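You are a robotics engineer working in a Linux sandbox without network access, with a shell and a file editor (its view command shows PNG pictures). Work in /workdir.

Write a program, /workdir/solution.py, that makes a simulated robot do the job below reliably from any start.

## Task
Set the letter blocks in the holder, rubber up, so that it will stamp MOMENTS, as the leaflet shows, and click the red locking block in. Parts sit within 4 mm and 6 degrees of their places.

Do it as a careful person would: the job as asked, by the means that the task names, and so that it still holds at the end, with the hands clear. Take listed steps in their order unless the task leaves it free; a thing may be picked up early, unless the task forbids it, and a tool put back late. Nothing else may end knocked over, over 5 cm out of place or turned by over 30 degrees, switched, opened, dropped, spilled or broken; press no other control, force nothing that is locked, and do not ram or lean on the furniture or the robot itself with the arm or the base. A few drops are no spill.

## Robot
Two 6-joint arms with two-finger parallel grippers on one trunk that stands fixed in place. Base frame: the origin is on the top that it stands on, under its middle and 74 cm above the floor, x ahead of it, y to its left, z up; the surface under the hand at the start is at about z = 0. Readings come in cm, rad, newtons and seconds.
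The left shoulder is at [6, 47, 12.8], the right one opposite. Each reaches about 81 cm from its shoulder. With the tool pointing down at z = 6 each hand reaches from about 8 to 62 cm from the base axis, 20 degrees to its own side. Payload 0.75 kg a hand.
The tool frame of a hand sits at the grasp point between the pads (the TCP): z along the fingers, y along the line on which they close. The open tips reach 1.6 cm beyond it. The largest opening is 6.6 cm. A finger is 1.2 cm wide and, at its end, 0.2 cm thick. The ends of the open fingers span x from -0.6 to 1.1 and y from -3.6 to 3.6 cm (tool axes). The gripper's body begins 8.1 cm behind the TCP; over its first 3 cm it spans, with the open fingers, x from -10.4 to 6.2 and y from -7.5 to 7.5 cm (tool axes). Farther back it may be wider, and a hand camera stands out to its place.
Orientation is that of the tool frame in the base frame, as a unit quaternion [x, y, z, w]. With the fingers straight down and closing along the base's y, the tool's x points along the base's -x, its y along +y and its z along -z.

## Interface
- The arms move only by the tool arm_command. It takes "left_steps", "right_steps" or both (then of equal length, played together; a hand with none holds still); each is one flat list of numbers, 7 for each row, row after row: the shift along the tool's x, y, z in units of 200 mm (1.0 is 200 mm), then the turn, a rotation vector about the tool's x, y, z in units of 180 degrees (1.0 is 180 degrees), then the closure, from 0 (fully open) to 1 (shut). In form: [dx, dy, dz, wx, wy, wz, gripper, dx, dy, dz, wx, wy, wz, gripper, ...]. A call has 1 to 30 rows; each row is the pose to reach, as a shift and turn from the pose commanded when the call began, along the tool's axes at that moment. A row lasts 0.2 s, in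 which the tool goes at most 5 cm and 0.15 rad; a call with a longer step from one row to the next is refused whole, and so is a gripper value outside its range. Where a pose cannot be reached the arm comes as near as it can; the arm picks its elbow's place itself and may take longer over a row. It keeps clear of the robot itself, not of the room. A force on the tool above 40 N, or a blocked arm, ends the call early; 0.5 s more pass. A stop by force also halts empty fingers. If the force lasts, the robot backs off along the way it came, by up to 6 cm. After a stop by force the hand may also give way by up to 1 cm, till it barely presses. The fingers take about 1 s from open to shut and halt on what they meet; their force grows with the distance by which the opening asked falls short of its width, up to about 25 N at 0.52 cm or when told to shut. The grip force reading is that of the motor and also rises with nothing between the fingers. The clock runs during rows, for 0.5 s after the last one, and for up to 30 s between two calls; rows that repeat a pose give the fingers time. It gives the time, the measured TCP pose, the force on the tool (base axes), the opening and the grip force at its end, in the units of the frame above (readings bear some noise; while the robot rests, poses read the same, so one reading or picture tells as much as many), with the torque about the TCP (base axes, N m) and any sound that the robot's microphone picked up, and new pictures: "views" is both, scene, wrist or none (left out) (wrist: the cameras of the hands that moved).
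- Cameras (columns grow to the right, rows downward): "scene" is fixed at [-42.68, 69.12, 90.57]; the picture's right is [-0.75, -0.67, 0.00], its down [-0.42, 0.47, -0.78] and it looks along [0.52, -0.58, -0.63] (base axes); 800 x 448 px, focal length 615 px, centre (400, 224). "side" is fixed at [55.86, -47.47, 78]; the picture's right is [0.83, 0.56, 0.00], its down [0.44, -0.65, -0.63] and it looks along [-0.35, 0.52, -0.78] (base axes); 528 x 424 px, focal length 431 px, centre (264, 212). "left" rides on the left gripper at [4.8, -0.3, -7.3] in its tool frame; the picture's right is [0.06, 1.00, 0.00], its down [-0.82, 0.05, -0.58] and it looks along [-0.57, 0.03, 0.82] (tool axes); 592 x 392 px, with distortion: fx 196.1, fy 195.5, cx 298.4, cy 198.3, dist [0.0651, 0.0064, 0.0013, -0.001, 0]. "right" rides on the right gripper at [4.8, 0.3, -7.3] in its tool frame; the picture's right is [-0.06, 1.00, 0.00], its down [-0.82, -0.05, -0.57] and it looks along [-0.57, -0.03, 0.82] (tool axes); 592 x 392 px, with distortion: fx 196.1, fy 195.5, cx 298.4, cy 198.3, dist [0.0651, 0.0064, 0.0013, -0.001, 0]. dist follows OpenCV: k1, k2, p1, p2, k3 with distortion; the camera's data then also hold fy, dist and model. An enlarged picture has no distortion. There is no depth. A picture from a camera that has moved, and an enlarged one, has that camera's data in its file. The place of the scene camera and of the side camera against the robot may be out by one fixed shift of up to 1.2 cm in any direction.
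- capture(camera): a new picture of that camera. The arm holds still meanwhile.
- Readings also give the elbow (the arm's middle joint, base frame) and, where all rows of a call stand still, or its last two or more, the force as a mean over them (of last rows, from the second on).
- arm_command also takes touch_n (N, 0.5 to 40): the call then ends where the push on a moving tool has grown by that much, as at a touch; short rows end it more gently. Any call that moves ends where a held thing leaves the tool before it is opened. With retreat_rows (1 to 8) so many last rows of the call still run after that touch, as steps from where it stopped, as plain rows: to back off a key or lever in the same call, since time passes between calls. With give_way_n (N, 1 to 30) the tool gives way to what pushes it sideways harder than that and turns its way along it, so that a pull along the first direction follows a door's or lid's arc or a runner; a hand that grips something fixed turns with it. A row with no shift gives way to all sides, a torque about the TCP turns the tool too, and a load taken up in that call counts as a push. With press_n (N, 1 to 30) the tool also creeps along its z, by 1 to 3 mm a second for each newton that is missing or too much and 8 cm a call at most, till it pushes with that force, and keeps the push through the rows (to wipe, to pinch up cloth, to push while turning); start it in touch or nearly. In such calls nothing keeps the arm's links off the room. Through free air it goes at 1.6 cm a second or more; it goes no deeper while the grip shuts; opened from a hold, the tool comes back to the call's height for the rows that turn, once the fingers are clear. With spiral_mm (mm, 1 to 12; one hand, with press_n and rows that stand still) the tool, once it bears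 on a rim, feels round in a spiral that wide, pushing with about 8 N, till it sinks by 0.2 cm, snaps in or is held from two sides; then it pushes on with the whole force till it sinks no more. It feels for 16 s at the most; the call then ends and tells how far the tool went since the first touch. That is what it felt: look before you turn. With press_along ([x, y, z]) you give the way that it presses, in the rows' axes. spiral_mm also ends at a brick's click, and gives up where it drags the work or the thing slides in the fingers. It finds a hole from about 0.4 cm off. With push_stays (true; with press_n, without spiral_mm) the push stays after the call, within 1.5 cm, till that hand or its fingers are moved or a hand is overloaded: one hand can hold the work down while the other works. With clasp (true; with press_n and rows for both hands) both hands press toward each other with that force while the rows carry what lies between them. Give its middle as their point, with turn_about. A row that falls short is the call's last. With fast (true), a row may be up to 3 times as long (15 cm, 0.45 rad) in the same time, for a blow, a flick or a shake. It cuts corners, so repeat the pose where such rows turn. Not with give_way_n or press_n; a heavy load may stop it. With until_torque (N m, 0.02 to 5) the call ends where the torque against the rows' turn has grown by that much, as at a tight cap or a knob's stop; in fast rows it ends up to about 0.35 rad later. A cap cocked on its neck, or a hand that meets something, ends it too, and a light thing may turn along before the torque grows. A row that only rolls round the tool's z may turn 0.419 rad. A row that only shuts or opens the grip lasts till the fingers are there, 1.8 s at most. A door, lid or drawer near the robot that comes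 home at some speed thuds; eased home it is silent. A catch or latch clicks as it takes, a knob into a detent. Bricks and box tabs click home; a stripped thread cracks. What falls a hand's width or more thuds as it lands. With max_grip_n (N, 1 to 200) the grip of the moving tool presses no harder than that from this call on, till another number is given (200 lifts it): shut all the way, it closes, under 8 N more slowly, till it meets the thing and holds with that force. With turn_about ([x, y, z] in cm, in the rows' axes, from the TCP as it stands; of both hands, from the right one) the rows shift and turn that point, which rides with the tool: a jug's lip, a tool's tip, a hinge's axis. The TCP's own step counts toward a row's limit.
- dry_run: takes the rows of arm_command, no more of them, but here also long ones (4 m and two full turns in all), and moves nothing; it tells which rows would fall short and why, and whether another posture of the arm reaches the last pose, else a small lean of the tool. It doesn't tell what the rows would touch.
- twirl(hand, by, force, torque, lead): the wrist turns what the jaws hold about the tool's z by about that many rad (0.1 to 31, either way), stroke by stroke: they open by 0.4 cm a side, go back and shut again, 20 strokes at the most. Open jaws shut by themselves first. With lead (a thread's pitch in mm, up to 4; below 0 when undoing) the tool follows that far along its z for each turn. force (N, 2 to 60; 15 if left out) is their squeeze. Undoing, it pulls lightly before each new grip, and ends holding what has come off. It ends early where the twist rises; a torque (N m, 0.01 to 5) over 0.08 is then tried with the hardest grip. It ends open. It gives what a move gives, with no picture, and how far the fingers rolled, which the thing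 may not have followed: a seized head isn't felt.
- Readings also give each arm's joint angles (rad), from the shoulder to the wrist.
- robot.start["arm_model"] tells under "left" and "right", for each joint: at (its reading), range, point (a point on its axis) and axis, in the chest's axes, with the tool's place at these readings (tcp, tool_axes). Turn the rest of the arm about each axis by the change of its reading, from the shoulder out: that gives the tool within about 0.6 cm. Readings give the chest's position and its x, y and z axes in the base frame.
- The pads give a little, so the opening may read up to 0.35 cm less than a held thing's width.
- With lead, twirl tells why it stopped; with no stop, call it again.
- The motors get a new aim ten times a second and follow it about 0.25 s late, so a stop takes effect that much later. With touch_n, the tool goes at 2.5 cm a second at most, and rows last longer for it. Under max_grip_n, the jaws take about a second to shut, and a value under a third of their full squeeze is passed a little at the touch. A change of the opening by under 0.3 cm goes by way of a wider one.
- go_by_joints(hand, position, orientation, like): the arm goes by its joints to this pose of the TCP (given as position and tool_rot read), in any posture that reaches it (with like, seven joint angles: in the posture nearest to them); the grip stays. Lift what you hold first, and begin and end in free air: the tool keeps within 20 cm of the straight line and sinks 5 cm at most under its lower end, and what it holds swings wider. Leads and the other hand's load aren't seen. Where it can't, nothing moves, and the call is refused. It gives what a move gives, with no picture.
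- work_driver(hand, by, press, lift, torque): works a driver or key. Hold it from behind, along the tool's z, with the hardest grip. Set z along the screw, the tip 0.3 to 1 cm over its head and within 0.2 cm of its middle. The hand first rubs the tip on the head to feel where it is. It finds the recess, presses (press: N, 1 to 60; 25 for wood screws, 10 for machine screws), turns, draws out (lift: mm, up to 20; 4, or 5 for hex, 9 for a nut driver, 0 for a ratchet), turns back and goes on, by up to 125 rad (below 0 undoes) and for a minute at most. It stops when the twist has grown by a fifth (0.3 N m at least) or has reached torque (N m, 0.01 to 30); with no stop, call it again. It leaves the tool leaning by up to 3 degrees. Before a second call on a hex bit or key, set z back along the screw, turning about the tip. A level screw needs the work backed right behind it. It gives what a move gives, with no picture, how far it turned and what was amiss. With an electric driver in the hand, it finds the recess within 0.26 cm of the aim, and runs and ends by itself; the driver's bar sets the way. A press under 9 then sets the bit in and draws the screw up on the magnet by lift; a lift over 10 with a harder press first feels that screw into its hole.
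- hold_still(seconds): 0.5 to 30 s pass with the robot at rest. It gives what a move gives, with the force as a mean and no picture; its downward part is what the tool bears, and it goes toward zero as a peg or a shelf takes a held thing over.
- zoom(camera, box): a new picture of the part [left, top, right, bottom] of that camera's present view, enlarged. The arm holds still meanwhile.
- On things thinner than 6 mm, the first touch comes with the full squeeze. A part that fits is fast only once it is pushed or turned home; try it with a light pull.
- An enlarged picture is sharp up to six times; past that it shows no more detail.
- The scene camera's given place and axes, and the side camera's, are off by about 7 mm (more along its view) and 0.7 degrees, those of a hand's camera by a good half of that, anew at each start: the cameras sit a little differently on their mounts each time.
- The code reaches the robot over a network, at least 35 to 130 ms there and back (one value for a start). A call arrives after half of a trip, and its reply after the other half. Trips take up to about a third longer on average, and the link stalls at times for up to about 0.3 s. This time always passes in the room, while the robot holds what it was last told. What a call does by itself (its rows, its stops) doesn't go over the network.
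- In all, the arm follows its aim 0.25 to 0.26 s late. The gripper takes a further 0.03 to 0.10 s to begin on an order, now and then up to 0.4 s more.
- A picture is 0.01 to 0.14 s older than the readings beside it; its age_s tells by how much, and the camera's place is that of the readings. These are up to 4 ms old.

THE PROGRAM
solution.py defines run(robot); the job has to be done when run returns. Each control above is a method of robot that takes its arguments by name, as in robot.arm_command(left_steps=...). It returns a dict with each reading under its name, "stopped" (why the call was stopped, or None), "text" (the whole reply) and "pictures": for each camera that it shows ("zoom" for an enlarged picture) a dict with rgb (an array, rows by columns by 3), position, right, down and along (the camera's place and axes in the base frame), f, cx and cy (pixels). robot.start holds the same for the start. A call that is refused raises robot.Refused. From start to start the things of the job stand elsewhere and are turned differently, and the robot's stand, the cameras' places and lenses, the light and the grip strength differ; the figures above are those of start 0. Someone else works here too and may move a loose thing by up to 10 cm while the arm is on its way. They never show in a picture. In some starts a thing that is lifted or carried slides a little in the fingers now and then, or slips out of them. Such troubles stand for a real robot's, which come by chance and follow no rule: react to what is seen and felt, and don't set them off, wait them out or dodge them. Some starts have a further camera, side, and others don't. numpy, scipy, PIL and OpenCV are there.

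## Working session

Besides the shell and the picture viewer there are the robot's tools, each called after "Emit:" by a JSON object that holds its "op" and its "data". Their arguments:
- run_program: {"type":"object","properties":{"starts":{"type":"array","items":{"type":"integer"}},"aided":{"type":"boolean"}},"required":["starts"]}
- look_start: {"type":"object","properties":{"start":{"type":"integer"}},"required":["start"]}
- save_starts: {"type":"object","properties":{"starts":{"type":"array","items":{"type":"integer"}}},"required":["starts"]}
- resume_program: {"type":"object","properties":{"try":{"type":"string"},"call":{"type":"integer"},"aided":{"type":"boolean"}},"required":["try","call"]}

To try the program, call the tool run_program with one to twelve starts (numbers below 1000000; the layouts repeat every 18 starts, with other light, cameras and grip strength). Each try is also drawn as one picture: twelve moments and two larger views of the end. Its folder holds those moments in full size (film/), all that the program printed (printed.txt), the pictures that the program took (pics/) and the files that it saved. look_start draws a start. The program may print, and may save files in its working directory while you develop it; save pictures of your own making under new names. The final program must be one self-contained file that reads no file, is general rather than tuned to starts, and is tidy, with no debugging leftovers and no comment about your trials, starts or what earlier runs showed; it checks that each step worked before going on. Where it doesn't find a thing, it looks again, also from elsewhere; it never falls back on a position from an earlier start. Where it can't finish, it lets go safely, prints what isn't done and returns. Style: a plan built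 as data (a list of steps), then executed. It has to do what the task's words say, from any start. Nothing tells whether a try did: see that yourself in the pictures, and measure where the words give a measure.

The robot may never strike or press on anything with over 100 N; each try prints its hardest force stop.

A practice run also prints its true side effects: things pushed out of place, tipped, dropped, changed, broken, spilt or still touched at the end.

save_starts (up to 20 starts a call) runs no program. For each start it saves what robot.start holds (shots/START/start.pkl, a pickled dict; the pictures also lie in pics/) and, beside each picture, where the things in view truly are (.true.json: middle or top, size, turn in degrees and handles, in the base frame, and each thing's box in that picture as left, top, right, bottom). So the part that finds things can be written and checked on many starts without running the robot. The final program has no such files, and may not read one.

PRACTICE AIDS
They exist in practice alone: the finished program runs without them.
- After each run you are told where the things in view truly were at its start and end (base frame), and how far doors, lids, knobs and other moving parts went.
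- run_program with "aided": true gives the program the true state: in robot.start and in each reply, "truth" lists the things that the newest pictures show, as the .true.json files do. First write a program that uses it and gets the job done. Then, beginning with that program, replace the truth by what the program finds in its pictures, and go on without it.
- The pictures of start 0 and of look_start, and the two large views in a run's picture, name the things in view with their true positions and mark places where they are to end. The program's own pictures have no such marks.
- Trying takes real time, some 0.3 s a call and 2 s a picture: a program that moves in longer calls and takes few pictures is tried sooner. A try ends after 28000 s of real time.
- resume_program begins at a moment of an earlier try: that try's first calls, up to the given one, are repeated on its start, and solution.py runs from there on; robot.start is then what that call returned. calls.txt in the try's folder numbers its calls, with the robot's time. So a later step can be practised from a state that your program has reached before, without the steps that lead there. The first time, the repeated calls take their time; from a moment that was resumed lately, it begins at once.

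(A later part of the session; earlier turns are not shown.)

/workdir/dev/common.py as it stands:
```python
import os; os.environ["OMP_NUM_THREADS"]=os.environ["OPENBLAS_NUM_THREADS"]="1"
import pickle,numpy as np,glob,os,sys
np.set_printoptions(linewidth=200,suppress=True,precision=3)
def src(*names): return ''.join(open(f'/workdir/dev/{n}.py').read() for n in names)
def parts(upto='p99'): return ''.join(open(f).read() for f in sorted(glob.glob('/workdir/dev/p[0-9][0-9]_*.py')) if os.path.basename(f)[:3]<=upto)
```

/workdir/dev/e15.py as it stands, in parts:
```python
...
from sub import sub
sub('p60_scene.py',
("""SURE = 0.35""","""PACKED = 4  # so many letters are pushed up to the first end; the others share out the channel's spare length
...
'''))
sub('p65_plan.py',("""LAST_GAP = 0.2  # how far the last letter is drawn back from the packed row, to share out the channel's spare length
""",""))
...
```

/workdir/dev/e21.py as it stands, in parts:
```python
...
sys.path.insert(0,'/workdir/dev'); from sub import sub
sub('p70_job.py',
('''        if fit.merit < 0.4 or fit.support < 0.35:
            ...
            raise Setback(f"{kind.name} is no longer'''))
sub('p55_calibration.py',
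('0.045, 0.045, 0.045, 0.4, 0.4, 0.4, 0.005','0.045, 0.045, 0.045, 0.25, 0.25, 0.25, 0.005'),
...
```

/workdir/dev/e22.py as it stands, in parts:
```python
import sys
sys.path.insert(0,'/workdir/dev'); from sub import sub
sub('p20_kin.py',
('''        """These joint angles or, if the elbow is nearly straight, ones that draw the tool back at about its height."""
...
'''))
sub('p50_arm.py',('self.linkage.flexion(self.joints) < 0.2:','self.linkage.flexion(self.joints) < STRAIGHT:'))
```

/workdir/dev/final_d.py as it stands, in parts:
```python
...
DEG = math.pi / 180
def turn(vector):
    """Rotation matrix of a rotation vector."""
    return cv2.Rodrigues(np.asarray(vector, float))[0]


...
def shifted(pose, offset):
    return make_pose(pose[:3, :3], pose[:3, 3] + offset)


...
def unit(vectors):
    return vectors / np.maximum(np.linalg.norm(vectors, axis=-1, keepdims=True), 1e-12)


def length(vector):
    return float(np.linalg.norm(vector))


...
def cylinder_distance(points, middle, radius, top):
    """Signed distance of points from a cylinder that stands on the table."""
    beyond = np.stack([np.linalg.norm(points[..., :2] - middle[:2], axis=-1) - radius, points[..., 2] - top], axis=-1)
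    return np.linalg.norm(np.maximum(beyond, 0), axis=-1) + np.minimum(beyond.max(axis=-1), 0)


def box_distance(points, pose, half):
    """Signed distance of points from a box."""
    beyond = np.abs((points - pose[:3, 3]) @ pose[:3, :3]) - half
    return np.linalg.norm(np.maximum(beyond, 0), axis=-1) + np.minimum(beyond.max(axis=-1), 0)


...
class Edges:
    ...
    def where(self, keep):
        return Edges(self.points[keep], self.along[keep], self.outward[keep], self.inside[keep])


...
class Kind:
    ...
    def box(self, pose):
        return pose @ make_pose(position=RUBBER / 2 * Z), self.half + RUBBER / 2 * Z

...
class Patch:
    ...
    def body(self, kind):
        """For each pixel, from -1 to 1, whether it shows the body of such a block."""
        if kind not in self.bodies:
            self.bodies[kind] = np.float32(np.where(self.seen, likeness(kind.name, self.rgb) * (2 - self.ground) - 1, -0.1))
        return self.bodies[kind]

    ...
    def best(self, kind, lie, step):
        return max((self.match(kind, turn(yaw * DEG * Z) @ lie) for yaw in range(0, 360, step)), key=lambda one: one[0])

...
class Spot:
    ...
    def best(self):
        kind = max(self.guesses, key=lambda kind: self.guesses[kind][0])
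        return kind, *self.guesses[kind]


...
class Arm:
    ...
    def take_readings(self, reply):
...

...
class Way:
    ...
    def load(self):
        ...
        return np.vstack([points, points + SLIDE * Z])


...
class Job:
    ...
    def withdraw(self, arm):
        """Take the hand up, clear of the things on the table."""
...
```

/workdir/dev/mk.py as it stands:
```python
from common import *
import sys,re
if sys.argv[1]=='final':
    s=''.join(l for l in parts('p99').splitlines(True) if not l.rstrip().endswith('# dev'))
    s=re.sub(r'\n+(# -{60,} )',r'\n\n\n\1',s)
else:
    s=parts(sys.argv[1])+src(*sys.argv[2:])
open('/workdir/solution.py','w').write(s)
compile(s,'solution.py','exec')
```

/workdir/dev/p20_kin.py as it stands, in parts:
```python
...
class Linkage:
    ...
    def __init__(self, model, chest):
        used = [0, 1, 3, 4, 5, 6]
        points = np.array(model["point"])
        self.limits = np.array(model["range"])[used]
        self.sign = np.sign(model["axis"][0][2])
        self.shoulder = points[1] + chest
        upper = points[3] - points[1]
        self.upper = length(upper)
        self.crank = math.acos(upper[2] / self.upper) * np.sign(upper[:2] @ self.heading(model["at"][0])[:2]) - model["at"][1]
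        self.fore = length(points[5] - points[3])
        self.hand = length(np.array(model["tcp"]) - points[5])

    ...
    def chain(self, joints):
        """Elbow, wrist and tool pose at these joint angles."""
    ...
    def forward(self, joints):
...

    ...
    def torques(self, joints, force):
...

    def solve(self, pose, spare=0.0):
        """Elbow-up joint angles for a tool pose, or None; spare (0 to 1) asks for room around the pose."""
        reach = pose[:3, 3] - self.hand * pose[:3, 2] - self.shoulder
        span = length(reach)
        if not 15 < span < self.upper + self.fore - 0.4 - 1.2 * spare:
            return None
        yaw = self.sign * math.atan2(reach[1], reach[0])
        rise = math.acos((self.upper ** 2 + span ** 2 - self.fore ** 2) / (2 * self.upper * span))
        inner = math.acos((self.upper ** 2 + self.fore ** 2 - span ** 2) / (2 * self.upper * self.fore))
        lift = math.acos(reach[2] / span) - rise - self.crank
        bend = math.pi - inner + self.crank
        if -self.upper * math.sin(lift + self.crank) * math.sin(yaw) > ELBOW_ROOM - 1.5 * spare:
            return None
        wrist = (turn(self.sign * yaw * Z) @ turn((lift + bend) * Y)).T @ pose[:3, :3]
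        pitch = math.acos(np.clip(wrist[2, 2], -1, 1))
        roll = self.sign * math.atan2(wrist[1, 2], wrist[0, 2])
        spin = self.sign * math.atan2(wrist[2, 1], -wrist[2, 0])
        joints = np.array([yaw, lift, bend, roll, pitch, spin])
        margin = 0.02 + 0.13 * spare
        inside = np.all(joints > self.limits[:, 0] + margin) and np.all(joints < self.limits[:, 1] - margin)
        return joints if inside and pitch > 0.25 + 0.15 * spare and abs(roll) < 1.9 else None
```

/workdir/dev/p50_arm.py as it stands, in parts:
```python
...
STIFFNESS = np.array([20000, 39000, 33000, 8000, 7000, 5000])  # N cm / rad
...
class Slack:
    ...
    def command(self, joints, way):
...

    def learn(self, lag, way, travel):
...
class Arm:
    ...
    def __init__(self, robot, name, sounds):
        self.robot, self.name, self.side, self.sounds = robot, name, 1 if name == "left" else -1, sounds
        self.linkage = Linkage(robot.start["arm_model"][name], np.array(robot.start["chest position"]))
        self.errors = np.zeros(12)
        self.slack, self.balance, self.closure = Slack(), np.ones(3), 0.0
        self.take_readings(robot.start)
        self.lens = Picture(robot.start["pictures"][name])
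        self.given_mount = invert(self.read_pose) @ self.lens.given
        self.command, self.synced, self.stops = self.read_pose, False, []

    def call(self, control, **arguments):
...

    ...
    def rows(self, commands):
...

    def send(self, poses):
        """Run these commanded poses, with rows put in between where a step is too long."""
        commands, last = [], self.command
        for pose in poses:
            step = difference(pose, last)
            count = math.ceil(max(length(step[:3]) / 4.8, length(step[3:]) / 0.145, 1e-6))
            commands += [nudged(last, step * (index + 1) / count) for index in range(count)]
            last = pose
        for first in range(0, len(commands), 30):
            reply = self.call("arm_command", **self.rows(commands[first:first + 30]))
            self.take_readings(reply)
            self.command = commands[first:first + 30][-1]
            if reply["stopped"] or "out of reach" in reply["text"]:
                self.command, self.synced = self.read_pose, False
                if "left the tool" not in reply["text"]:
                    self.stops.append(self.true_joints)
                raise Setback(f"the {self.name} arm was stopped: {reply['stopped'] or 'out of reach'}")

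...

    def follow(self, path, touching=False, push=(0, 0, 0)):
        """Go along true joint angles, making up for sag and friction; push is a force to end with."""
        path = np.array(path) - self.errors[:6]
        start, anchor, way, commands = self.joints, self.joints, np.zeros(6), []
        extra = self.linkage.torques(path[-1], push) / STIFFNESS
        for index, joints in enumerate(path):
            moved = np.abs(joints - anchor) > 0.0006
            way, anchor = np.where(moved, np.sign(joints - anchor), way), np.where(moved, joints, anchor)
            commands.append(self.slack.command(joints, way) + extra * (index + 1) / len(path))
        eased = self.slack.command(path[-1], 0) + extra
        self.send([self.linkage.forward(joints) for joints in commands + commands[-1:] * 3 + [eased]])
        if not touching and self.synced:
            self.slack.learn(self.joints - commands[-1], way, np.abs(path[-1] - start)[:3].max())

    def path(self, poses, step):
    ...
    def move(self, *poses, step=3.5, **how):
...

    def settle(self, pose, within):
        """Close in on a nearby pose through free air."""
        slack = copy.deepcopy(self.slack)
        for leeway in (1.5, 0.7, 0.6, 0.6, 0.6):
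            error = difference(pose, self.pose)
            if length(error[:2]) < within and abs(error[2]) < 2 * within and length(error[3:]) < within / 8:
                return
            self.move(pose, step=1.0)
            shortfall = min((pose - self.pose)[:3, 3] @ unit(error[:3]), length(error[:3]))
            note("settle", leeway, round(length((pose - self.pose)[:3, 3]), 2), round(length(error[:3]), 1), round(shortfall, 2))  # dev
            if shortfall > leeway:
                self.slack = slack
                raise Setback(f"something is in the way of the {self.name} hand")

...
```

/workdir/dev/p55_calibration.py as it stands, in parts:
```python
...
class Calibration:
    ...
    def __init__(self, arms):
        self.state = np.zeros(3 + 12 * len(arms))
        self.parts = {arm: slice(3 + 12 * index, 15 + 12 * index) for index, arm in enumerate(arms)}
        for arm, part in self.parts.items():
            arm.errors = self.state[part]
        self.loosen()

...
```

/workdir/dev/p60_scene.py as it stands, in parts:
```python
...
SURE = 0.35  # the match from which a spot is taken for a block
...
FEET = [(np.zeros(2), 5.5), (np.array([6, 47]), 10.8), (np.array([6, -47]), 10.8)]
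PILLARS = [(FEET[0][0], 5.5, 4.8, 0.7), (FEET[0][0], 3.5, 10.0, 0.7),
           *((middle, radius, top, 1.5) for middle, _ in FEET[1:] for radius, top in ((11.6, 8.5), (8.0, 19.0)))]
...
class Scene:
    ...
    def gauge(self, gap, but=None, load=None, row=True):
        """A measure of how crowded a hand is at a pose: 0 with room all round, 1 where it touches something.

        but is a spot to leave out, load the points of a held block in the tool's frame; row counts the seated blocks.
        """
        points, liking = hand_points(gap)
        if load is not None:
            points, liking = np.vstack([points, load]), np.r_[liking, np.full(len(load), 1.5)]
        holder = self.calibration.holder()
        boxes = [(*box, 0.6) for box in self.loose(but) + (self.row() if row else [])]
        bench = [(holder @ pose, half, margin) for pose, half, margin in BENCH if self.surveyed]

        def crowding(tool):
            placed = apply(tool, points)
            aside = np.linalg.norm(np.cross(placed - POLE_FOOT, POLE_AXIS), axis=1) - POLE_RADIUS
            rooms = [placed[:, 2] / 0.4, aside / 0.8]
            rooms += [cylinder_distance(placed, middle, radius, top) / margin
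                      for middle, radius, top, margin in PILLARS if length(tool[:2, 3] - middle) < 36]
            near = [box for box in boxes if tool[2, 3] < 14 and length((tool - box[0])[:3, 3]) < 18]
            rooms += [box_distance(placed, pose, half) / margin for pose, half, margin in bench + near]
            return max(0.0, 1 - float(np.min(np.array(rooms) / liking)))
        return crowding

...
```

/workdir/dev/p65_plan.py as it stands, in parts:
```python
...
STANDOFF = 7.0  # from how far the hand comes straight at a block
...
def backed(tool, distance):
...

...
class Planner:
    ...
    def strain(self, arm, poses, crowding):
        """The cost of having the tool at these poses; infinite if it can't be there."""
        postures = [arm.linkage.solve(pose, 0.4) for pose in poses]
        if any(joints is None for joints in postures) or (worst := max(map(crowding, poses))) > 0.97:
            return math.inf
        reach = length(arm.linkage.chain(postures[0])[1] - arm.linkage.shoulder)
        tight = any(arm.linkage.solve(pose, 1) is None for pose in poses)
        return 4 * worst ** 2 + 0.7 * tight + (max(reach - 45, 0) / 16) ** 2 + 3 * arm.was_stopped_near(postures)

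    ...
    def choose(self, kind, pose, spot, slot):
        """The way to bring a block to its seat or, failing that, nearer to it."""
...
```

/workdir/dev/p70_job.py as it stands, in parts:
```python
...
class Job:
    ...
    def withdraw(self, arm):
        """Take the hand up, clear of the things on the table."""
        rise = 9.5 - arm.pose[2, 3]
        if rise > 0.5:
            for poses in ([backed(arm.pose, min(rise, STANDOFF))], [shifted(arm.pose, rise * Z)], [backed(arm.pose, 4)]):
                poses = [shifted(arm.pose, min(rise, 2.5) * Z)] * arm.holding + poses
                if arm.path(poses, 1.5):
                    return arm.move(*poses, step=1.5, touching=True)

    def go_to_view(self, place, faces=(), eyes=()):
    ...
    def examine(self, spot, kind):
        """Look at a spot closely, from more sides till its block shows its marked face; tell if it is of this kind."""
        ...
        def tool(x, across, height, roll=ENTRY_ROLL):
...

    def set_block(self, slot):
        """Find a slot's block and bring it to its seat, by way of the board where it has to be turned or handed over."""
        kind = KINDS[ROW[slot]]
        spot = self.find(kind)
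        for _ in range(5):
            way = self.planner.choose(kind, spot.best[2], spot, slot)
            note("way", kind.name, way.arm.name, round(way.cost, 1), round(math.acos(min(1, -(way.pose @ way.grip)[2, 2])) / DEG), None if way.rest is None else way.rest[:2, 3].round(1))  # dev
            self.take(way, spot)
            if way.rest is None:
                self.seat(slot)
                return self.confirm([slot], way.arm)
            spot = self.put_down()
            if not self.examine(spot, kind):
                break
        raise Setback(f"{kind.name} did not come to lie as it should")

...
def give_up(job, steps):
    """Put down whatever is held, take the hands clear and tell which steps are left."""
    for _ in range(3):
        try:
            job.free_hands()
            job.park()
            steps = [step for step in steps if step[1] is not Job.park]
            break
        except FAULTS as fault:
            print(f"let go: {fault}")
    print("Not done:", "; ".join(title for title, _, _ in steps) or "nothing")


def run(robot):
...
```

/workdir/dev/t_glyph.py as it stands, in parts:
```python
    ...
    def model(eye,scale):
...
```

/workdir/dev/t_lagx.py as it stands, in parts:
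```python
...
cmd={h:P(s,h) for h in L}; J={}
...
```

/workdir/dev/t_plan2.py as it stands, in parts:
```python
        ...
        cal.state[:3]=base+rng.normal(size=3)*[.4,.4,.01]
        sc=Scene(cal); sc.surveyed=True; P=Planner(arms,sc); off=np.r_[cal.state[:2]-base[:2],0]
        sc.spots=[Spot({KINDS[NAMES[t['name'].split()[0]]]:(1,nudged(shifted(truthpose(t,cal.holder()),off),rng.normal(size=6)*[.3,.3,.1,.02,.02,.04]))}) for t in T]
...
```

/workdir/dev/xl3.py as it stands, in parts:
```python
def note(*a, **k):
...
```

```bash
cd /workdir/dev; python - <<'E'
import sys
sys.path.insert(0,'/workdir/dev'); from sub import sub
sub('p20_kin.py',
('''        self.limits = np.array(model["range"])[used]
''','''        self.limits, self.offsets = np.array(model["range"])[used], np.zeros(6)
'''),
('''        margin = 0.02 + 0.13 * spare
        inside = np.all(joints > self.limits[:, 0] + margin) and np.all(joints < self.limits[:, 1] - margin)
''','''        margin, read = 0.02 + 0.13 * spare, joints - self.offsets
        inside = np.all(read > self.limits[:, 0] + margin) and np.all(read < self.limits[:, 1] - margin)
'''))
sub('p55_calibration.py',
('''            arm.errors = self.state[part]
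''','''            arm.errors, arm.linkage.offsets = self.state[part], self.state[part][:6]
'''))
sub('p50_arm.py',
('''        self.command, self.synced, self.stops = self.read_pose, False, []
''','''        self.command, self.synced, self.cramped, self.stops = self.read_pose, False, False, []
'''),
('''            self.command = commands[first:first + 30][-1]
''','''            self.command, self.cramped = commands[first:first + 30][-1], "would meet the robot" in reply["text"]
'''),
('''    def follow(self, path, touching=False, push=(0, 0, 0)):
        """Go along true joint angles, making up for sag and friction; push is a force to end with."""
        path = np.array(path) - self.errors[:6]
        start, anchor, way, commands = self.joints, self.joints, np.zeros(6), []
        extra = self.linkage.torques(path[-1], push) / STIFFNESS
        for index, joints in enumerate(path):
            moved = np.abs(joints - anchor) > 0.0006
            way, anchor = np.where(moved, np.sign(joints - anchor), way), np.where(moved, joints, anchor)
            commands.append(self.slack.command(joints, way) + extra * (index + 1) / len(path))
        eased = self.slack.command(path[-1], 0) + extra
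        self.send([self.linkage.forward(joints) for joints in commands + commands[-1:] * 3 + [eased]])
        if not touching and self.synced:
            self.slack.learn(self.joints - commands[-1], way, np.abs(path[-1] - start)[:3].max())
''','''    def aims(self, path, push=(0, 0, 0)):
        """Joint commands for a path of true joint angles, and the way in which each joint moves last.

        They make up for sag and friction, and ease off at the end; push is a force to end with.
        """
        path = np.array(path) - self.errors[:6]
        anchor, way, commands = self.joints, np.zeros(6), []
        extra = self.linkage.torques(path[-1], push) / STIFFNESS
        for index, joints in enumerate(path):
            moved = np.abs(joints - anchor) > 0.0006
            way, anchor = np.where(moved, np.sign(joints - anchor), way), np.where(moved, joints, anchor)
            commands.append(self.slack.command(joints, way) + extra * (index + 1) / len(path))
        return commands + commands[-1:] * 3 + [self.slack.command(path[-1], 0) + extra], way

    def may_follow(self, path):
        """Whether the robot's own check lets the arm go along a short path."""
        poses = [self.linkage.forward(joints) for joints in self.aims(path)[0][:30]]
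        return "fall short" not in self.call("dry_run", **self.rows(poses))["text"]

    def follow(self, path, touching=False, push=(0, 0, 0)):
        (commands, way), travel = self.aims(path, push), np.abs(path[-1] - self.true_joints)[:3].max()
        self.send([self.linkage.forward(joints) for joints in commands])
        if not touching and self.synced:
            self.slack.learn(self.joints - commands[-2], way, travel)
'''),
('''        for leeway in (1.5, 0.7, 0.6, 0.6, 0.6):''','''        for leeway in (1.5, 1.1, 0.9, 0.8, 0.7):'''),
('''            shortfall = min((pose - self.pose)[:3, 3] @ unit(error[:3]), length(error[:3]))
''','''            shortfall = min((self.pose - pose)[2, 3], -error[2])
'''))
sub('p60_scene.py',
('''PILLARS = [(FEET[0][0], 5.5, 4.8, 0.7),''','''PILLARS = [(FEET[0][0], 5.5, 4.8, 1.4),'''),
('''        but is a spot to leave out, load the points of a held block in the tool's frame; row counts the seated blocks.
''','''        but is a spot to leave out, load the points of a held block in the tool's frame; row counts the seated blocks.
        Without things, the measure counts only the robot's own body.
'''),
('''        def crowding(tool):
''','''        def crowding(tool, things=True):
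'''),
('''            rooms = [placed[:, 2] / 0.4, aside / 0.8]
            rooms += [cylinder_distance(placed, middle, radius, top) / margin
                      for middle, radius, top, margin in PILLARS if length(tool[:2, 3] - middle) < 36]
            near = [box for box in boxes if tool[2, 3] < 14 and length((tool - box[0])[:3, 3]) < 18]
            rooms += [box_distance(placed, pose, half) / margin for pose, half, margin in bench + near]
''','''            rooms = [aside / 0.8] + [cylinder_distance(placed, middle, radius, top) / margin
                                     for middle, radius, top, margin in PILLARS if length(tool[:2, 3] - middle) < 36]
            if things:
                near = [box for box in boxes if tool[2, 3] < 14 and length((tool - box[0])[:3, 3]) < 18]
                rooms += [placed[:, 2] / 0.4] + [box_distance(placed, pose, half) / margin for pose, half, margin in bench + near]
'''))
sub('p65_plan.py',
('''        reach = length(arm.linkage.chain(postures[0])[1] - arm.linkage.shoulder)
''','''        # The robot keeps clear of itself by its readings, which differ from the true poses.
        worst = max(worst, *(crowding(arm.linkage.forward(joints - arm.errors[:6]), False) for joints in postures))
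        reach = length(arm.linkage.chain(postures[0])[1] - arm.linkage.shoulder)
'''))
sub('p70_job.py',
('''        """Take the hand up, clear of the things on the table."""
        rise = 9.5 - arm.pose[2, 3]
        if rise > 0.5:
            for poses in ([backed(arm.pose, min(rise, STANDOFF))], [shifted(arm.pose, rise * Z)], [backed(arm.pose, 4)]):
                poses = [shifted(arm.pose, min(rise, 2.5) * Z)] * arm.holding + poses
                if arm.path(poses, 1.5):
                    return arm.move(*poses, step=1.5, touching=True)
''','''        """Take the hand up, clear of the things on the table, and off the robot's body where that is in the way."""
        pose, options = arm.pose, []
        rise = max(9.5 - pose[2, 3], 0)
        if not arm.cramped:
            if rise < 0.5:
                return
            lift = [shifted(pose, min(rise, 2.5) * Z)] * arm.holding
            options = [lift + [end] for end in (backed(pose, min(rise, STANDOFF)), shifted(pose, rise * Z), backed(pose, 4))]
        away = unit(np.r_[min((pose[:2, 3] - middle for middle, _ in FEET), key=length), 0])
        options += [[shifted(pose, rise * Z + turn(angle * DEG * Z) @ away * far)] for far in (3, 6) for angle in (0, 50, -50)]
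        for poses in options:
            path = arm.path(poses, 1.5)
            if path and arm.may_follow(path):
                note("withdraw", [poses is other for other in options].index(True), arm.cramped) if poses is not options[0] or arm.cramped else None  # dev
                return arm.follow(path, touching=True)
'''),
('''    def set_block(self, slot):
''','''    def choose_way(self, kind, spot, slot):
        """Plan a block's next move; if it seems hemmed in, first see closely what really lies round it."""
        try:
            return self.planner.choose(kind, spot.best[2], spot, slot)
        except NoWay:
            for other in [other for other in self.scene.spots if other is not spot and other.best[1] > SURE]:
                if length((other.best[2] - spot.best[2])[:2, 3]) < 10:
                    self.examine(other, other.best[0])
            return self.planner.choose(kind, spot.best[2], spot, slot)

    def set_block(self, slot):
'''),
('''            way = self.planner.choose(kind, spot.best[2], spot, slot)
            note("way"''','''            way = self.choose_way(kind, spot, slot)
            note("way"'''),
('''            print(f"let go: {fault}")
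''','''            print(f"let go: {fault}")
            if job.held and job.held.arm.pose[2, 3] < 5:  # so low, the fingers may simply open
                job.held = None
'''))
E
cat t_plan.py | head -40; sed -n '/^class Spot/,/^def /p' p4*.py | head -30
```

```text
from common import *
import json,time
exec(parts('p69'))
NAMES={'pink':'M','yellow':'O','green':'E','blue':'N','orange':'T','white':'S','purple':'A','grey':'R','red':'red'}
class Rb: pass
def truthpose(t,H,flip=1):
    c=np.array(t['centre'],float); R=turn(t['yaw']*DEG*Z)
    if t['tilt']>60: R=R@turn(flip*90*DEG*Y)
    else:
        c[2]-=0.1*(t['name'][:3]!='red')
        if t['tilt']>3:
            L=apply(invert(H),c)[:2]-BOARD_MIDDLE; ax=np.argmax(np.abs(L)-BOARD); out=H[:3,ax]*np.sign(L[ax])
            R=turn(np.cross(Z,out)*t['tilt']*DEG)@R
    return make_pose(R,c)
def layout(n):
    r=Rb(); r.start=pickle.load(open(f'/workdir/shots/{n}/start.pkl','rb'))
    T={}
    for f in glob.glob(f'/workdir/shots/{n}/pics/*.true.json'):
        for t in json.load(open(f))['things']: T[(t['name'],tuple(t['centre']))]=t
    arms=[Arm(r,k,[]) for k in('left','right')]; cal=Calibration(arms)
    g=[t for t in T.values() if t['name'].startswith('grey')][0]['centre']; cal.state[:3]=(g[0]-4.5,g[1]+20,-90*DEG)
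    return arms,cal,[t for t in T.values() if 'block' in t['name']]
def pitch(tool): return np.degrees(math.acos(min(1,-tool[2,2])))
if __name__=='__main__':
  for n in map(int,sys.argv[1:]):
    arms,cal,T=layout(n); sc=Scene(cal); sc.surveyed=True; P=Planner(arms,sc); out=[]; t0=time.time()
    sc.spots=[Spot({KINDS[NAMES[t['name'].split()[0]]]:(1,truthpose(t,cal.holder()))}) for t in T]
    for slot,name in enumerate(ROW):
        k=KINDS[name]; spot=[s for s in sc.spots if k in s.guesses][0]; txt=name+':'
        for flip in ((0,1) if spot.best[2][2,2]<0.5 else (0,)):
          pose=spot.best[2]@(OVERTURN if flip else np.eye(4))
          if flip and abs(pose[2,0])<.5: pose=spot.best[2]@make_pose(turn(math.pi*Y))
          if flip: pose=spot.best[2]@make_pose(turn(math.pi*X)); txt+='|'
          if not P.views(pose[:3,3],[],[]): txt+='NOVIEW'
          for _ in range(4):
            try: w=P.choose(k,pose,spot,slot)
            except Setback as e: txt+='FAIL'; break
            txt+=f"{w.arm.name[0]}{w.cost:.1f}/{pitch(w.pose@w.grip):.0f}"
            if w.rest is None: break
            txt+='>'; pose=settled(k,w.rest)
class Spot:
    """A place with a loose thing: for each kind of block that it may be, how well that matches, and its pose."""

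    def __init__(self, guesses):
        self.guesses = guesses

    @property
    def best(self):
        kind = max(self.guesses, key=lambda kind: self.guesses[kind][0])
        return kind, *self.guesses[kind]


def novelty(picture, points, holder):
```

```bash
cd /workdir/dev; sed -i 's/        sc=Scene(cal); sc.surveyed=True; P=Planner(arms,sc); off=/        cal.state[3:]=rng.normal(size=24)*np.array(cal.ARM_DOUBT*2); sc=Scene(cal); sc.surveyed=True; P=Planner(arms,sc); off=/' t_plan2.py; grep -n "def note" common.py p*.py | head -3; (timeout 550 python t_plan2.py 0 1 2 3 4 5 6 7 8 > /tmp/a.txt 2>&1 &) ; timeout 550 python t_plan2.py 9 10 11 12 13 14 15 16 17 > /tmp/b.txt 2>&1; sleep 20; cat /tmp/a.txt /tmp/b.txt | cut -c1-330
```

```text
0 {(6, 'S'): ['0.1', '0.1', '2.6', '0.1', '0.1', '1.1'], (7, 'red'): ['1.8', '2.5', '3.7', '2.5', '1.2>', '2.9']}
1 {(5, 'T'): ['3.1', '2.3', '1.2', '1.9', '2.0', '1.7'], (6, 'S'): ['10.5>', '2.2>', '6.8>', '1.5>', '1.7>', '1.9>']}
2 {}
3 {(7, 'red'): ['2.2', '0.8', '1.8', '1.0', '0.8', '3.0']}
4 {}
5 {(3, 'E'): ['0.8>', '0.8>', '0.8>', '0.1>', '2.2>', '3.3'], (4, 'N'): ['0.3>', '0.4>', '3.9', '3.5', '2.7', '0.3>']}
6 {}
7 {}
8 {}
9 {(3, 'E'): ['1.6', '1.7', '3.1', '1.6', '1.8', '1.8'], (4, 'N'): ['2.3', '1.4', '2.6', '3.0', '1.5', '1.0']}
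10 {}
11 {}
12 {}
13 {}
14 {(3, 'E'): ['2.8', '2.8', '0.4>', '2.1', '2.8', '2.1']}
15 {(0, 'M'): ['3.6', '0.5>', '0.7>', '0.6>', '0.7>', '0.5>'], (3, 'E'): ['4.5>', '2.2>', '5.8>', '6.4>', '0.8>', '3.9']}
16 {(0, 'M'): ['0.6>', '3.2', '3.8', '3.6', '2.4', '3.9'], (6, 'S'): ['0.6>', '0.5>', '0.8>', '0.6>', '2.9', '3.3']}
17 {}
```

```bash
cd /workdir/dev; cat > xl4.py <<'E'

def note(*a, **k):
    print(*a)


def run(robot):
    import pickle
    np.set_printoptions(linewidth=200, suppress=True, precision=2)
    first, command = pickle.load(open("/workdir/dev/st1041.pkl", "rb"))
    class Proxy:
        start, Refused = first, robot.Refused
        def __getattr__(self, name):
            def call(**a):
                r = getattr(robot, name)(**a)
                print(name, r.get("right_position"), [l for l in r["text"].split("\n") if "reach" in l or "short" in l])
                return r
            return call
    job = Job(Proxy())
    arm = job.arms[1]
    arm.take_readings(robot.start)
    arm.command, arm.synced, arm.closure = command, True, 1
    arm.slack.state[1] = (0.012, 0.014)
    arm.slack.state[2] = (0.004, 0.012)
    job.withdraw(arm)
    print(arm.pose[:3, 3], arm.holding)
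E
python - <<'E'
import sys; sys.argv=['x','052_start1041','999','218']
exec(open('/workdir/dev/t_lagx.py').read())
s=dict(s); s.pop('truth',None)
pickle.dump((s,cmd['right']),open('/workdir/dev/st1041.pkl','wb')); print(cmd['right'][:3,3])
E
python mk.py p99 xl4
```

```text
[ 2.2 -6.9  3.8]
```

Emit:
{"op": "resume_program", "data": {"try": "052_start1041", "call": 217, "aided": true}}

```text
start 1041: the program ran to its end; ended at 417 s after 5 calls; force stops 0; side effects: set e3 is still touched; picture: runs/055_start1041/film.png
truly, at the start (base frame, cm): pink letter block middle [35.3, -4.5, 1.7], turned 62.0 degrees; yellow letter block middle [34.3, -19.1, 1.8], turned 84.0 degrees; pink letter block middle [31.5, 4.7, 2.0], turned -117.0 degrees; green letter block middle [3.4, -7.7, 1.4], turned -4.0 degrees; blue letter block middle [17.3, 14.9, 2.0], turned -34.0 degrees; orange letter block middle [15.3, -27.6, 2.0], turned -174.0 degrees; white letter block middle [7.5, -14.3, 2.0], turned -26.0 degrees; red locking block middle [3.5, 12.2, 1.0], turned -151.0 degrees; title stamp leaflet middle [48.3, -0.2, 13.3], turned -91.0 degrees; grey letter block middle [20.0, -21.0, 2.0], turned -78.0 degrees; purple letter block middle [26.0, 2.5, 2.0], turned -95.0 degrees; blue project board middle [20.0, -1.0, 0.7], turned -90.0 degrees; letter stamp holder middle [15.5, -1.0, 1.8], turned -90.0 degrees
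truly, at the end (base frame, cm): pink letter block middle [15.4, -9.8, 3.2], turned -90.0 degrees; yellow letter block middle [15.4, -6.9, 3.2], turned -90.0 degrees; pink letter block middle [15.4, -3.9, 3.2], turned -90.0 degrees; green letter block middle [4.2, -10.4, 8.2], turned -4.0 degrees; blue letter block middle [17.3, 14.9, 2.0], turned -34.0 degrees; orange letter block middle [15.3, -27.6, 2.0], turned -174.0 degrees; white letter block middle [7.5, -14.3, 2.0], turned -26.0 degrees; red locking block middle [3.5, 12.2, 1.0], turned -151.0 degrees; letter stamp holder middle [15.4, -1.1, 1.8], turned -90.0 degrees; grey letter block middle [20.0, -21.0, 2.0], turned -78.0 degrees; blue project board middle [20.0, -1.0, 0.7], turned -90.0 degrees; purple letter block middle [26.0, 2.5, 2.0], turned -95.0 degrees; green twine spool middle [51.5, 54.0, 2.5], turned 90.0 degrees; title stamp leaflet middle [48.3, -0.2, 13.3], turned -91.0 degrees
dry_run None ["right hand would fall short: row 1, 2 (row 1: the arm would meet the robot's body; short by 1.5 cm and 0.017 rad; another posture of the arm reaches the last pose)"]
dry_run None ["right hand would fall short: row 1, 2, 3, 4 (row 1: the arm would meet the robot's body; short by 1.5 cm and 0.017 rad; another posture of the arm reaches the last pose)"]
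dry_run None ["right hand would fall short: row 1, 2 (row 1: the arm would meet the robot's body; short by 1.5 cm and 0.017 rad; another posture of the arm reaches the last pose)"]
dry_run None ['every row is in reach']
withdraw 3 False
arm_command [2.98, -10.07, 9.51] []
[  2.98 -10.07   9.51] True
```

```bash
cd /workdir/dev; python mk.py p99 rec
```

```text
(no output)
```

Emit:
{"op": "run_program", "data": {"starts": [1041,2049,2067,2053,2071,2057,2050,2061], "aided": true}}

```text
start 1041: the program ran to its end; ended at 953 s after 532 calls; force stops 0; side effects: none; picture: runs/056_start1041/film.png
truly, at the start (base frame, cm): pink letter block middle [35.3, -4.5, 1.7], turned 62.0 degrees; yellow letter block middle [34.3, -19.1, 1.8], turned 84.0 degrees; pink letter block middle [31.5, 4.7, 2.0], turned -117.0 degrees; green letter block middle [3.4, -7.7, 1.4], turned -4.0 degrees; blue letter block middle [17.3, 14.9, 2.0], turned -34.0 degrees; orange letter block middle [15.3, -27.6, 2.0], turned -174.0 degrees; white letter block middle [7.5, -14.3, 2.0], turned -26.0 degrees; red locking block middle [3.5, 12.2, 1.0], turned -151.0 degrees; title stamp leaflet middle [48.3, -0.2, 13.3], turned -91.0 degrees; grey letter block middle [20.0, -21.0, 2.0], turned -78.0 degrees; purple letter block middle [26.0, 2.5, 2.0], turned -95.0 degrees; blue project board middle [20.0, -1.0, 0.7], turned -90.0 degrees; letter stamp holder middle [15.5, -1.0, 1.8], turned -90.0 degrees
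truly, at the end (base frame, cm): pink letter block middle [15.4, -9.6, 3.2], turned -90.0 degrees; yellow letter block middle [15.3, -6.7, 3.2], turned -90.0 degrees; pink letter block middle [15.4, -3.8, 3.2], turned -90.0 degrees; green letter block middle [15.4, -1.1, 3.2], turned -90.0 degrees; blue letter block middle [15.4, 1.5, 3.2], turned 90.0 degrees; orange letter block middle [15.4, 4.0, 3.2], turned -90.0 degrees; white letter block middle [15.3, 6.2, 3.2], turned -90.0 degrees; red locking block middle [15.4, 8.3, 3.1], turned -90.0 degrees; grey letter block middle [20.0, -21.0, 2.0], turned -78.0 degrees; green twine spool middle [51.5, 54.0, 2.5], turned 90.0 degrees; pink twine spool middle [52.5, -55.0, 2.5], turned 90.0 degrees; folded cream baby top middle [30.3, 73.6, 3.4], turned -89.0 degrees; folded blue baby top middle [30.4, 73.8, 1.4], turned -91.0 degrees; cream keepsake tray middle [30.2, 74.0, 1.3], turned -90.0 degrees
[146] set M in slot 3: the left arm was stopped: stopped in row 8 (left hand): the held thing left the tool; the commanded pose is now the measured one
[328] set T in slot 6: T has slid in the fingers
[532] Done: the row stamps MOMENTS and is locked.
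sounds: 518:snap

start 2049: the program ran to its end; ended at 772 s after 406 calls; force stops 0; side effects: none; picture: runs/056_start2049/film.png
truly, at the start (base frame, cm): pink letter block middle [35.3, -4.5, 1.7], turned 62.0 degrees; yellow letter block middle [34.3, -19.1, 1.8], turned 84.0 degrees; pink letter block middle [31.5, 4.7, 2.0], turned -117.0 degrees; green letter block middle [3.4, -7.7, 1.4], turned -4.0 degrees; blue letter block middle [17.3, 14.9, 2.0], turned -34.0 degrees; orange letter block middle [15.3, -27.6, 2.0], turned -174.0 degrees; white letter block middle [7.5, -14.3, 2.0], turned -26.0 degrees; red locking block middle [3.5, 12.2, 1.0], turned -151.0 degrees; title stamp leaflet middle [48.3, -0.2, 13.3], turned -91.0 degrees; purple letter block middle [26.0, 2.5, 2.0], turned -95.0 degrees; grey letter block middle [20.0, -21.0, 2.0], turned -78.0 degrees; blue project board middle [20.0, -1.0, 0.7], turned -90.0 degrees; letter stamp holder middle [15.5, -1.0, 1.8], turned -90.0 degrees
truly, at the end (base frame, cm): pink letter block middle [15.4, -9.6, 3.2], turned -90.0 degrees; yellow letter block middle [15.4, -6.7, 3.2], turned -90.0 degrees; pink letter block middle [15.4, -3.8, 3.2], turned -90.0 degrees; green letter block middle [15.4, -1.1, 3.2], turned -90.0 degrees; blue letter block middle [15.4, 1.5, 3.2], turned 90.0 degrees; orange letter block middle [15.4, 4.0, 3.2], turned -90.0 degrees; white letter block middle [15.4, 6.2, 3.2], turned -91.0 degrees; red locking block middle [15.4, 8.2, 3.1], turned -91.0 degrees; grey letter block middle [20.0, -21.0, 2.0], turned -78.0 degrees; green twine spool middle [51.5, 54.0, 2.5], turned 90.0 degrees; pink twine spool middle [52.5, -55.0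, 2.5], turned 90.0 degrees; folded cream baby top middle [30.2, 73.6, 3.4], turned -89.0 degrees; folded blue baby top middle [30.4, 73.8, 1.4], turned -91.0 degrees; cream keepsake tray middle [30.2, 74.0, 1.3], turned -90.0 degrees
[406] Done: the row stamps MOMENTS and is locked.
sounds: 393:snap

start 2067: the program ran to its end; ended at 1071 s after 576 calls; force stops 0; side effects: none; picture: runs/056_start2067/film.png
truly, at the start (base frame, cm): pink letter block middle [35.3, -4.5, 1.7], turned 62.0 degrees; yellow letter block middle [34.3, -19.1, 1.8], turned 84.0 degrees; pink letter block middle [31.5, 4.7, 2.0], turned -117.0 degrees; green letter block middle [3.4, -7.7, 1.4], turned -4.0 degrees; blue letter block middle [17.3, 14.9, 2.0], turned -34.0 degrees; orange letter block middle [15.3, -27.6, 2.0], turned -174.0 degrees; white letter block middle [7.5, -14.3, 2.0], turned -26.0 degrees; red locking block middle [3.5, 12.2, 1.0], turned -151.0 degrees; purple letter block middle [26.0, 2.5, 2.0], turned -95.0 degrees; grey letter block middle [20.0, -21.0, 2.0], turned -78.0 degrees; title stamp leaflet middle [48.3, -0.2, 13.3], turned -91.0 degrees; blue project board middle [20.0, -1.0, 0.7], turned -90.0 degrees; letter stamp holder middle [15.5, -1.0, 1.8], turned -90.0 degrees
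truly, at the end (base frame, cm): pink letter block middle [15.4, -9.7, 3.2], turned -90.0 degrees; yellow letter block middle [15.4, -6.8, 3.2], turned -90.0 degrees; pink letter block middle [15.4, -3.9, 3.2], turned -90.0 degrees; green letter block middle [15.4, -1.2, 3.2], turned -90.0 degrees; blue letter block middle [15.4, 1.4, 3.2], turned 90.0 degrees; orange letter block middle [15.4, 3.9, 3.2], turned -90.0 degrees; white letter block middle [15.4, 6.1, 3.2], turned -90.0 degrees; red locking block middle [15.4, 8.2, 3.1], turned -90.0 degrees; grey letter block middle [20.0, -21.0, 2.0], turned -78.0 degrees; green twine spool middle [51.5, 54.0, 2.5], turned 90.0 degrees; pink twine spool middle [52.5, -55.0, 2.5], turned 90.0 degrees; folded cream baby top middle [30.2, 73.6, 3.4], turned -89.0 degrees; folded blue baby top middle [30.4, 73.8, 1.4], turned -91.0 degrees; cream keepsake tray middle [30.2, 74.0, 1.3], turned -90.0 degrees
[191] set E in slot 4: E is no longer where it was
[505] click the red locking block in: red did not come to lie as it should
[576] Done: the row stamps MOMENTS and is locked.
sounds: 562:snap

start 2053: the program ran to its end; ended at 791 s after 412 calls; force stops 0; side effects: none; picture: runs/056_start2053/film.png
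truly, at the start (base frame, cm): pink letter block middle [5.6, -24.3, 1.8], turned 178.0 degrees; yellow letter block middle [5.7, 16.6, 1.8], turned 88.0 degrees; pink letter block middle [22.0, 24.1, 2.0], turned -177.0 degrees; green letter block middle [24.7, -10.6, 2.0], turned 168.0 degrees; blue letter block middle [13.0, 30.6, 2.0], turned -77.0 degrees; orange letter block middle [21.9, -39.5, 1.4], turned -160.0 degrees; white letter block middle [12.8, -34.9, 1.6], turned 43.0 degrees; red locking block middle [35.7, 12.5, 1.0], turned 166.0 degrees; title stamp leaflet middle [48.0, -1.0, 13.3], turned -90.0 degrees; purple letter block middle [26.0, 2.5, 2.0], turned -95.0 degrees; grey letter block middle [20.0, -21.0, 2.0], turned -78.0 degrees; blue project board middle [20.0, -1.0, 0.7], turned -90.0 degrees; letter stamp holder middle [15.5, -1.0, 1.8], turned -90.0 degrees
truly, at the end (base frame, cm): pink letter block middle [15.4, -9.5, 3.2], turned -90.0 degrees; yellow letter block middle [15.4, -6.6, 3.2], turned -90.0 degrees; pink letter block middle [15.4, -3.7, 3.2], turned -90.0 degrees; green letter block middle [15.4, -0.9, 3.2], turned -90.0 degrees; blue letter block middle [15.4, 1.4, 3.2], turned -90.0 degrees; orange letter block middle [15.4, 3.8, 3.2], turned -90.0 degrees; white letter block middle [15.4, 6.0, 3.2], turned -90.0 degrees; red locking block middle [15.4, 8.3, 3.1], turned 90.0 degrees; grey letter block middle [20.0, -21.0, 2.0], turned -78.0 degrees; green twine spool middle [51.5, 54.0, 2.5], turned 90.0 degrees; pink twine spool middle [52.5, -55.0, 2.5], turned 90.0 degrees; folded cream baby top middle [30.3, 73.6, 3.4], turned -89.0 degrees; folded blue baby top middle [30.4, 73.8, 1.4], turned -91.0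 degrees; cream keepsake tray middle [30.2, 74.0, 1.3], turned -90.0 degrees
[92] set M in slot 3: M is no longer where it was
[412] Done: the row stamps MOMENTS and is locked.
sounds: 398:snap

start 2071: the program ran to its end; ended at 795 s after 426 calls; force stops 0; side effects: none; picture: runs/056_start2071/film.png
truly, at the start (base frame, cm): pink letter block middle [5.6, -24.3, 1.8], turned 178.0 degrees; yellow letter block middle [5.7, 16.6, 1.8], turned 88.0 degrees; pink letter block middle [22.0, 24.1, 2.0], turned -177.0 degrees; green letter block middle [24.7, -10.6, 2.0], turned 168.0 degrees; blue letter block middle [13.0, 30.6, 2.0], turned -77.0 degrees; orange letter block middle [21.9, -39.5, 1.4], turned -160.0 degrees; white letter block middle [12.8, -34.9, 1.6], turned 43.0 degrees; red locking block middle [35.7, 12.5, 1.0], turned 166.0 degrees; title stamp leaflet middle [48.0, -1.0, 13.3], turned -90.0 degrees; purple letter block middle [26.0, 2.5, 2.0], turned -95.0 degrees; grey letter block middle [20.0, -21.0, 2.0], turned -78.0 degrees; blue project board middle [20.0, -1.0, 0.7], turned -90.0 degrees; letter stamp holder middle [15.5, -1.0, 1.8], turned -90.0 degrees
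truly, at the end (base frame, cm): pink letter block middle [15.4, -9.7, 3.2], turned -90.0 degrees; yellow letter block middle [15.5, -6.8, 3.2], turned -90.0 degrees; pink letter block middle [15.4, -3.9, 3.2], turned -90.0 degrees; green letter block middle [15.4, -1.2, 3.2], turned -90.0 degrees; blue letter block middle [15.4, 1.3, 3.2], turned -90.0 degrees; orange letter block middle [15.4, 3.8, 3.2], turned -90.0 degrees; white letter block middle [15.4, 6.0, 3.2], turned -90.0 degrees; red locking block middle [15.4, 8.2, 3.1], turned 90.0 degrees; grey letter block middle [20.0, -21.0, 2.0], turned -78.0 degrees; green twine spool middle [51.5, 54.0, 2.5], turned 90.0 degrees; pink twine spool middle [52.5, -55.0, 2.5], turned 90.0 degrees; folded cream baby top middle [30.3, 73.6, 3.4], turned -89.0 degrees; folded blue baby top middle [30.4, 73.8, 1.4], turned -91.0 degrees; cream keepsake tray middle [30.2, 74.0, 1.3], turned -90.0 degrees
[41] set M in slot 1: the right arm was stopped: stopped in row 8 (right hand): the held thing left the tool; the commanded pose is now the measured one
[426] Done: the row stamps MOMENTS and is locked.
sounds: 412:snap

start 2057: the program ran to its end; ended at 628 s after 338 calls; force stops 0; side effects: none; picture: runs/056_start2057/film.png
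truly, at the start (base frame, cm): pink letter block middle [6.6, 7.5, 2.0], turned -95.0 degrees; yellow letter block middle [8.8, -14.0, 2.0], turned -81.0 degrees; pink letter block middle [12.5, 29.6, 2.0], turned -34.0 degrees; green letter block middle [4.9, -9.5, 1.7], turned -163.0 degrees; blue letter block middle [8.7, -0.7, 2.0], turned 76.0 degrees; orange letter block middle [29.7, 20.5, 2.0], turned -78.0 degrees; white letter block middle [23.4, -29.8, 2.0], turned -86.0 degrees; red locking block middle [23.8, -6.5, 1.9], turned -158.0 degrees; title stamp leaflet middle [47.8, -0.8, 13.3], turned -88.0 degrees; grey letter block middle [20.0, -21.0, 2.0], turned -78.0 degrees; purple letter block middle [26.0, 2.5, 2.0], turned -95.0 degrees; blue project board middle [20.0, -1.0, 0.7], turned -90.0 degrees; letter stamp holder middle [15.5, -1.0, 1.8], turned -90.0 degrees
truly, at the end (base frame, cm): pink letter block middle [15.4, -9.7, 3.2], turned -90.0 degrees; yellow letter block middle [15.4, -6.8, 3.2], turned 90.0 degrees; pink letter block middle [15.4, -3.9, 3.2], turned -90.0 degrees; green letter block middle [15.4, -1.3, 3.2], turned -90.0 degrees; blue letter block middle [15.4, 1.1, 3.2], turned 90.0 degrees; orange letter block middle [15.4, 3.5, 3.2], turned -90.0 degrees; white letter block middle [15.4, 5.7, 3.2], turned -90.0 degrees; red locking block middle [15.4, 8.1, 3.1], turned -90.0 degrees; grey letter block middle [20.0, -21.0, 2.0], turned -78.0 degrees; green twine spool middle [51.5, 54.0, 2.5], turned 90.0 degrees; pink twine spool middle [52.5, -55.0, 2.5], turned 90.0 degrees; folded cream baby top middle [30.2, 73.6, 3.4], turned -89.0 degrees; folded blue baby top middle [30.4, 73.8, 1.4], turned -91.0 degrees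; cream keepsake tray middle [30.2, 74.0, 1.3], turned -90.0 degrees
[210] set S in slot 7: S is not in sight
[338] Done: the row stamps MOMENTS and is locked.
sounds: 325:snap

start 2050: the program ran to its end; ended at 559 s after 305 calls; force stops 0; side effects: none; picture: runs/056_start2050/film.png
truly, at the start (base frame, cm): pink letter block middle [23.0, -44.7, 1.4], turned 76.0 degrees; yellow letter block middle [31.6, -13.5, 2.0], turned 139.0 degrees; pink letter block middle [29.2, 4.5, 2.0], turned 57.0 degrees; green letter block middle [26.4, -30.2, 2.0], turned 5.0 degrees; blue letter block middle [25.2, 19.2, 2.0], turned 162.0 degrees; orange letter block middle [25.9, -22.9, 2.0], turned -124.0 degrees; white letter block middle [1.4, -32.2, 1.4], turned 122.0 degrees; red locking block middle [10.3, 22.3, 1.9], turned -110.0 degrees; green twine spool middle [51.5, 49.0, 2.5], turned 90.0 degrees; folded cream baby top middle [30.2, 68.6, 3.4], turned -89.0 degrees; folded blue baby top middle [30.4, 68.8, 1.4], turned -91.0 degrees; cream keepsake tray middle [30.2, 69.0, 1.3], turned -90.0 degrees; grey letter block middle [20.0, -26.0, 2.0], turned -78.0 degrees; pink twine spool middle [52.5, -60.0, 2.5], turned 90.0 degrees
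truly, at the end (base frame, cm): pink letter block middle [15.5, -14.6, 3.2], turned -90.0 degrees; yellow letter block middle [15.5, -11.7, 3.2], turned -90.0 degrees; pink letter block middle [15.5, -8.8, 3.2], turned -90.0 degrees; green letter block middle [15.5, -6.1, 3.2], turned -90.0 degrees; blue letter block middle [15.4, -3.6, 3.2], turned -90.0 degrees; orange letter block middle [15.4, -1.1, 3.2], turned -90.0 degrees; white letter block middle [15.4, 1.1, 3.2], turned -90.0 degrees; red locking block middle [15.4, 3.3, 3.1], turned 90.0 degrees; grey letter block middle [20.0, -26.0, 2.0], turned -78.0 degrees; folded cream baby top middle [30.2, 68.6, 3.4], turned -89.0 degrees; green twine spool middle [51.5, 49.0, 2.5], turned 90.0 degrees; folded blue baby top middle [30.4, 68.8, 1.4], turned -91.0 degrees; cream keepsake tray middle [30.2, 69.0, 1.3], turned -90.0 degrees; pink twine spool middle [52.5, -60.0, 2.5], turned 90.0 degrees; blue project board middle [20.0, -6.0, 0.7], turned -90.0 degrees; letter stamp holder middle [15.4, -5.9, 1.8], turned -90.0 degrees
[305] Done: the row stamps MOMENTS and is locked.
sounds: 292:snap

start 2061: the program ran to its end; ended at 508 s after 271 calls; force stops 0; side effects: none; picture: runs/056_start2061/film.png
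truly, at the start (base frame, cm): pink letter block middle [24.6, -36.7, 1.4], turned -96.0 degrees; yellow letter block middle [14.5, 29.4, 2.0], turned 8.0 degrees; pink letter block middle [26.8, 9.1, 2.0], turned 59.0 degrees; green letter block middle [39.7, -13.4, 1.8], turned 136.0 degrees; blue letter block middle [16.2, 37.5, 1.4], turned 140.0 degrees; orange letter block middle [36.0, -23.4, 2.0], turned 164.0 degrees; white letter block middle [28.6, 17.7, 2.0], turned 113.0 degrees; red locking block middle [17.7, 20.2, 1.9], turned -49.0 degrees; title stamp leaflet middle [53.1, -4.8, 13.3], turned -89.0 degrees; purple letter block middle [31.0, 2.5, 2.0], turned -95.0 degrees; grey letter block middle [25.0, -21.0, 2.0], turned -78.0 degrees; blue project board middle [25.0, -1.0, 0.7], turned -90.0 degrees; letter stamp holder middle [20.5, -1.0, 1.8], turned -90.0 degrees; green twine spool middle [56.5, 54.0, 2.5], turned 90.0 degrees
truly, at the end (base frame, cm): pink letter block middle [20.4, -9.8, 3.2], turned -90.0 degrees; yellow letter block middle [20.4, -6.9, 3.2], turned 90.0 degrees; pink letter block middle [20.4, -4.0, 3.2], turned -90.0 degrees; green letter block middle [20.4, -1.2, 3.2], turned -90.0 degrees; blue letter block middle [20.4, 1.2, 3.2], turned -90.0 degrees; orange letter block middle [20.4, 3.6, 3.2], turned -90.0 degrees; white letter block middle [20.4, 5.8, 3.2], turned -90.0 degrees; red locking block middle [20.4, 8.0, 3.1], turned 90.0 degrees; grey letter block middle [25.0, -21.0, 2.0], turned -78.0 degrees; folded cream baby top middle [35.2, 73.6, 3.4], turned -89.0 degrees; green twine spool middle [56.5, 54.0, 2.5], turned 90.0 degrees; folded blue baby top middle [35.4, 73.8, 1.4], turned -91.0 degrees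; cream keepsake tray middle [35.2, 74.0, 1.3], turned -90.0 degrees; pink twine spool middle [57.5, -55.0, 2.5], turned 90.0 degrees
[271] Done: the row stamps MOMENTS and is locked.
sounds: 258:snap
```

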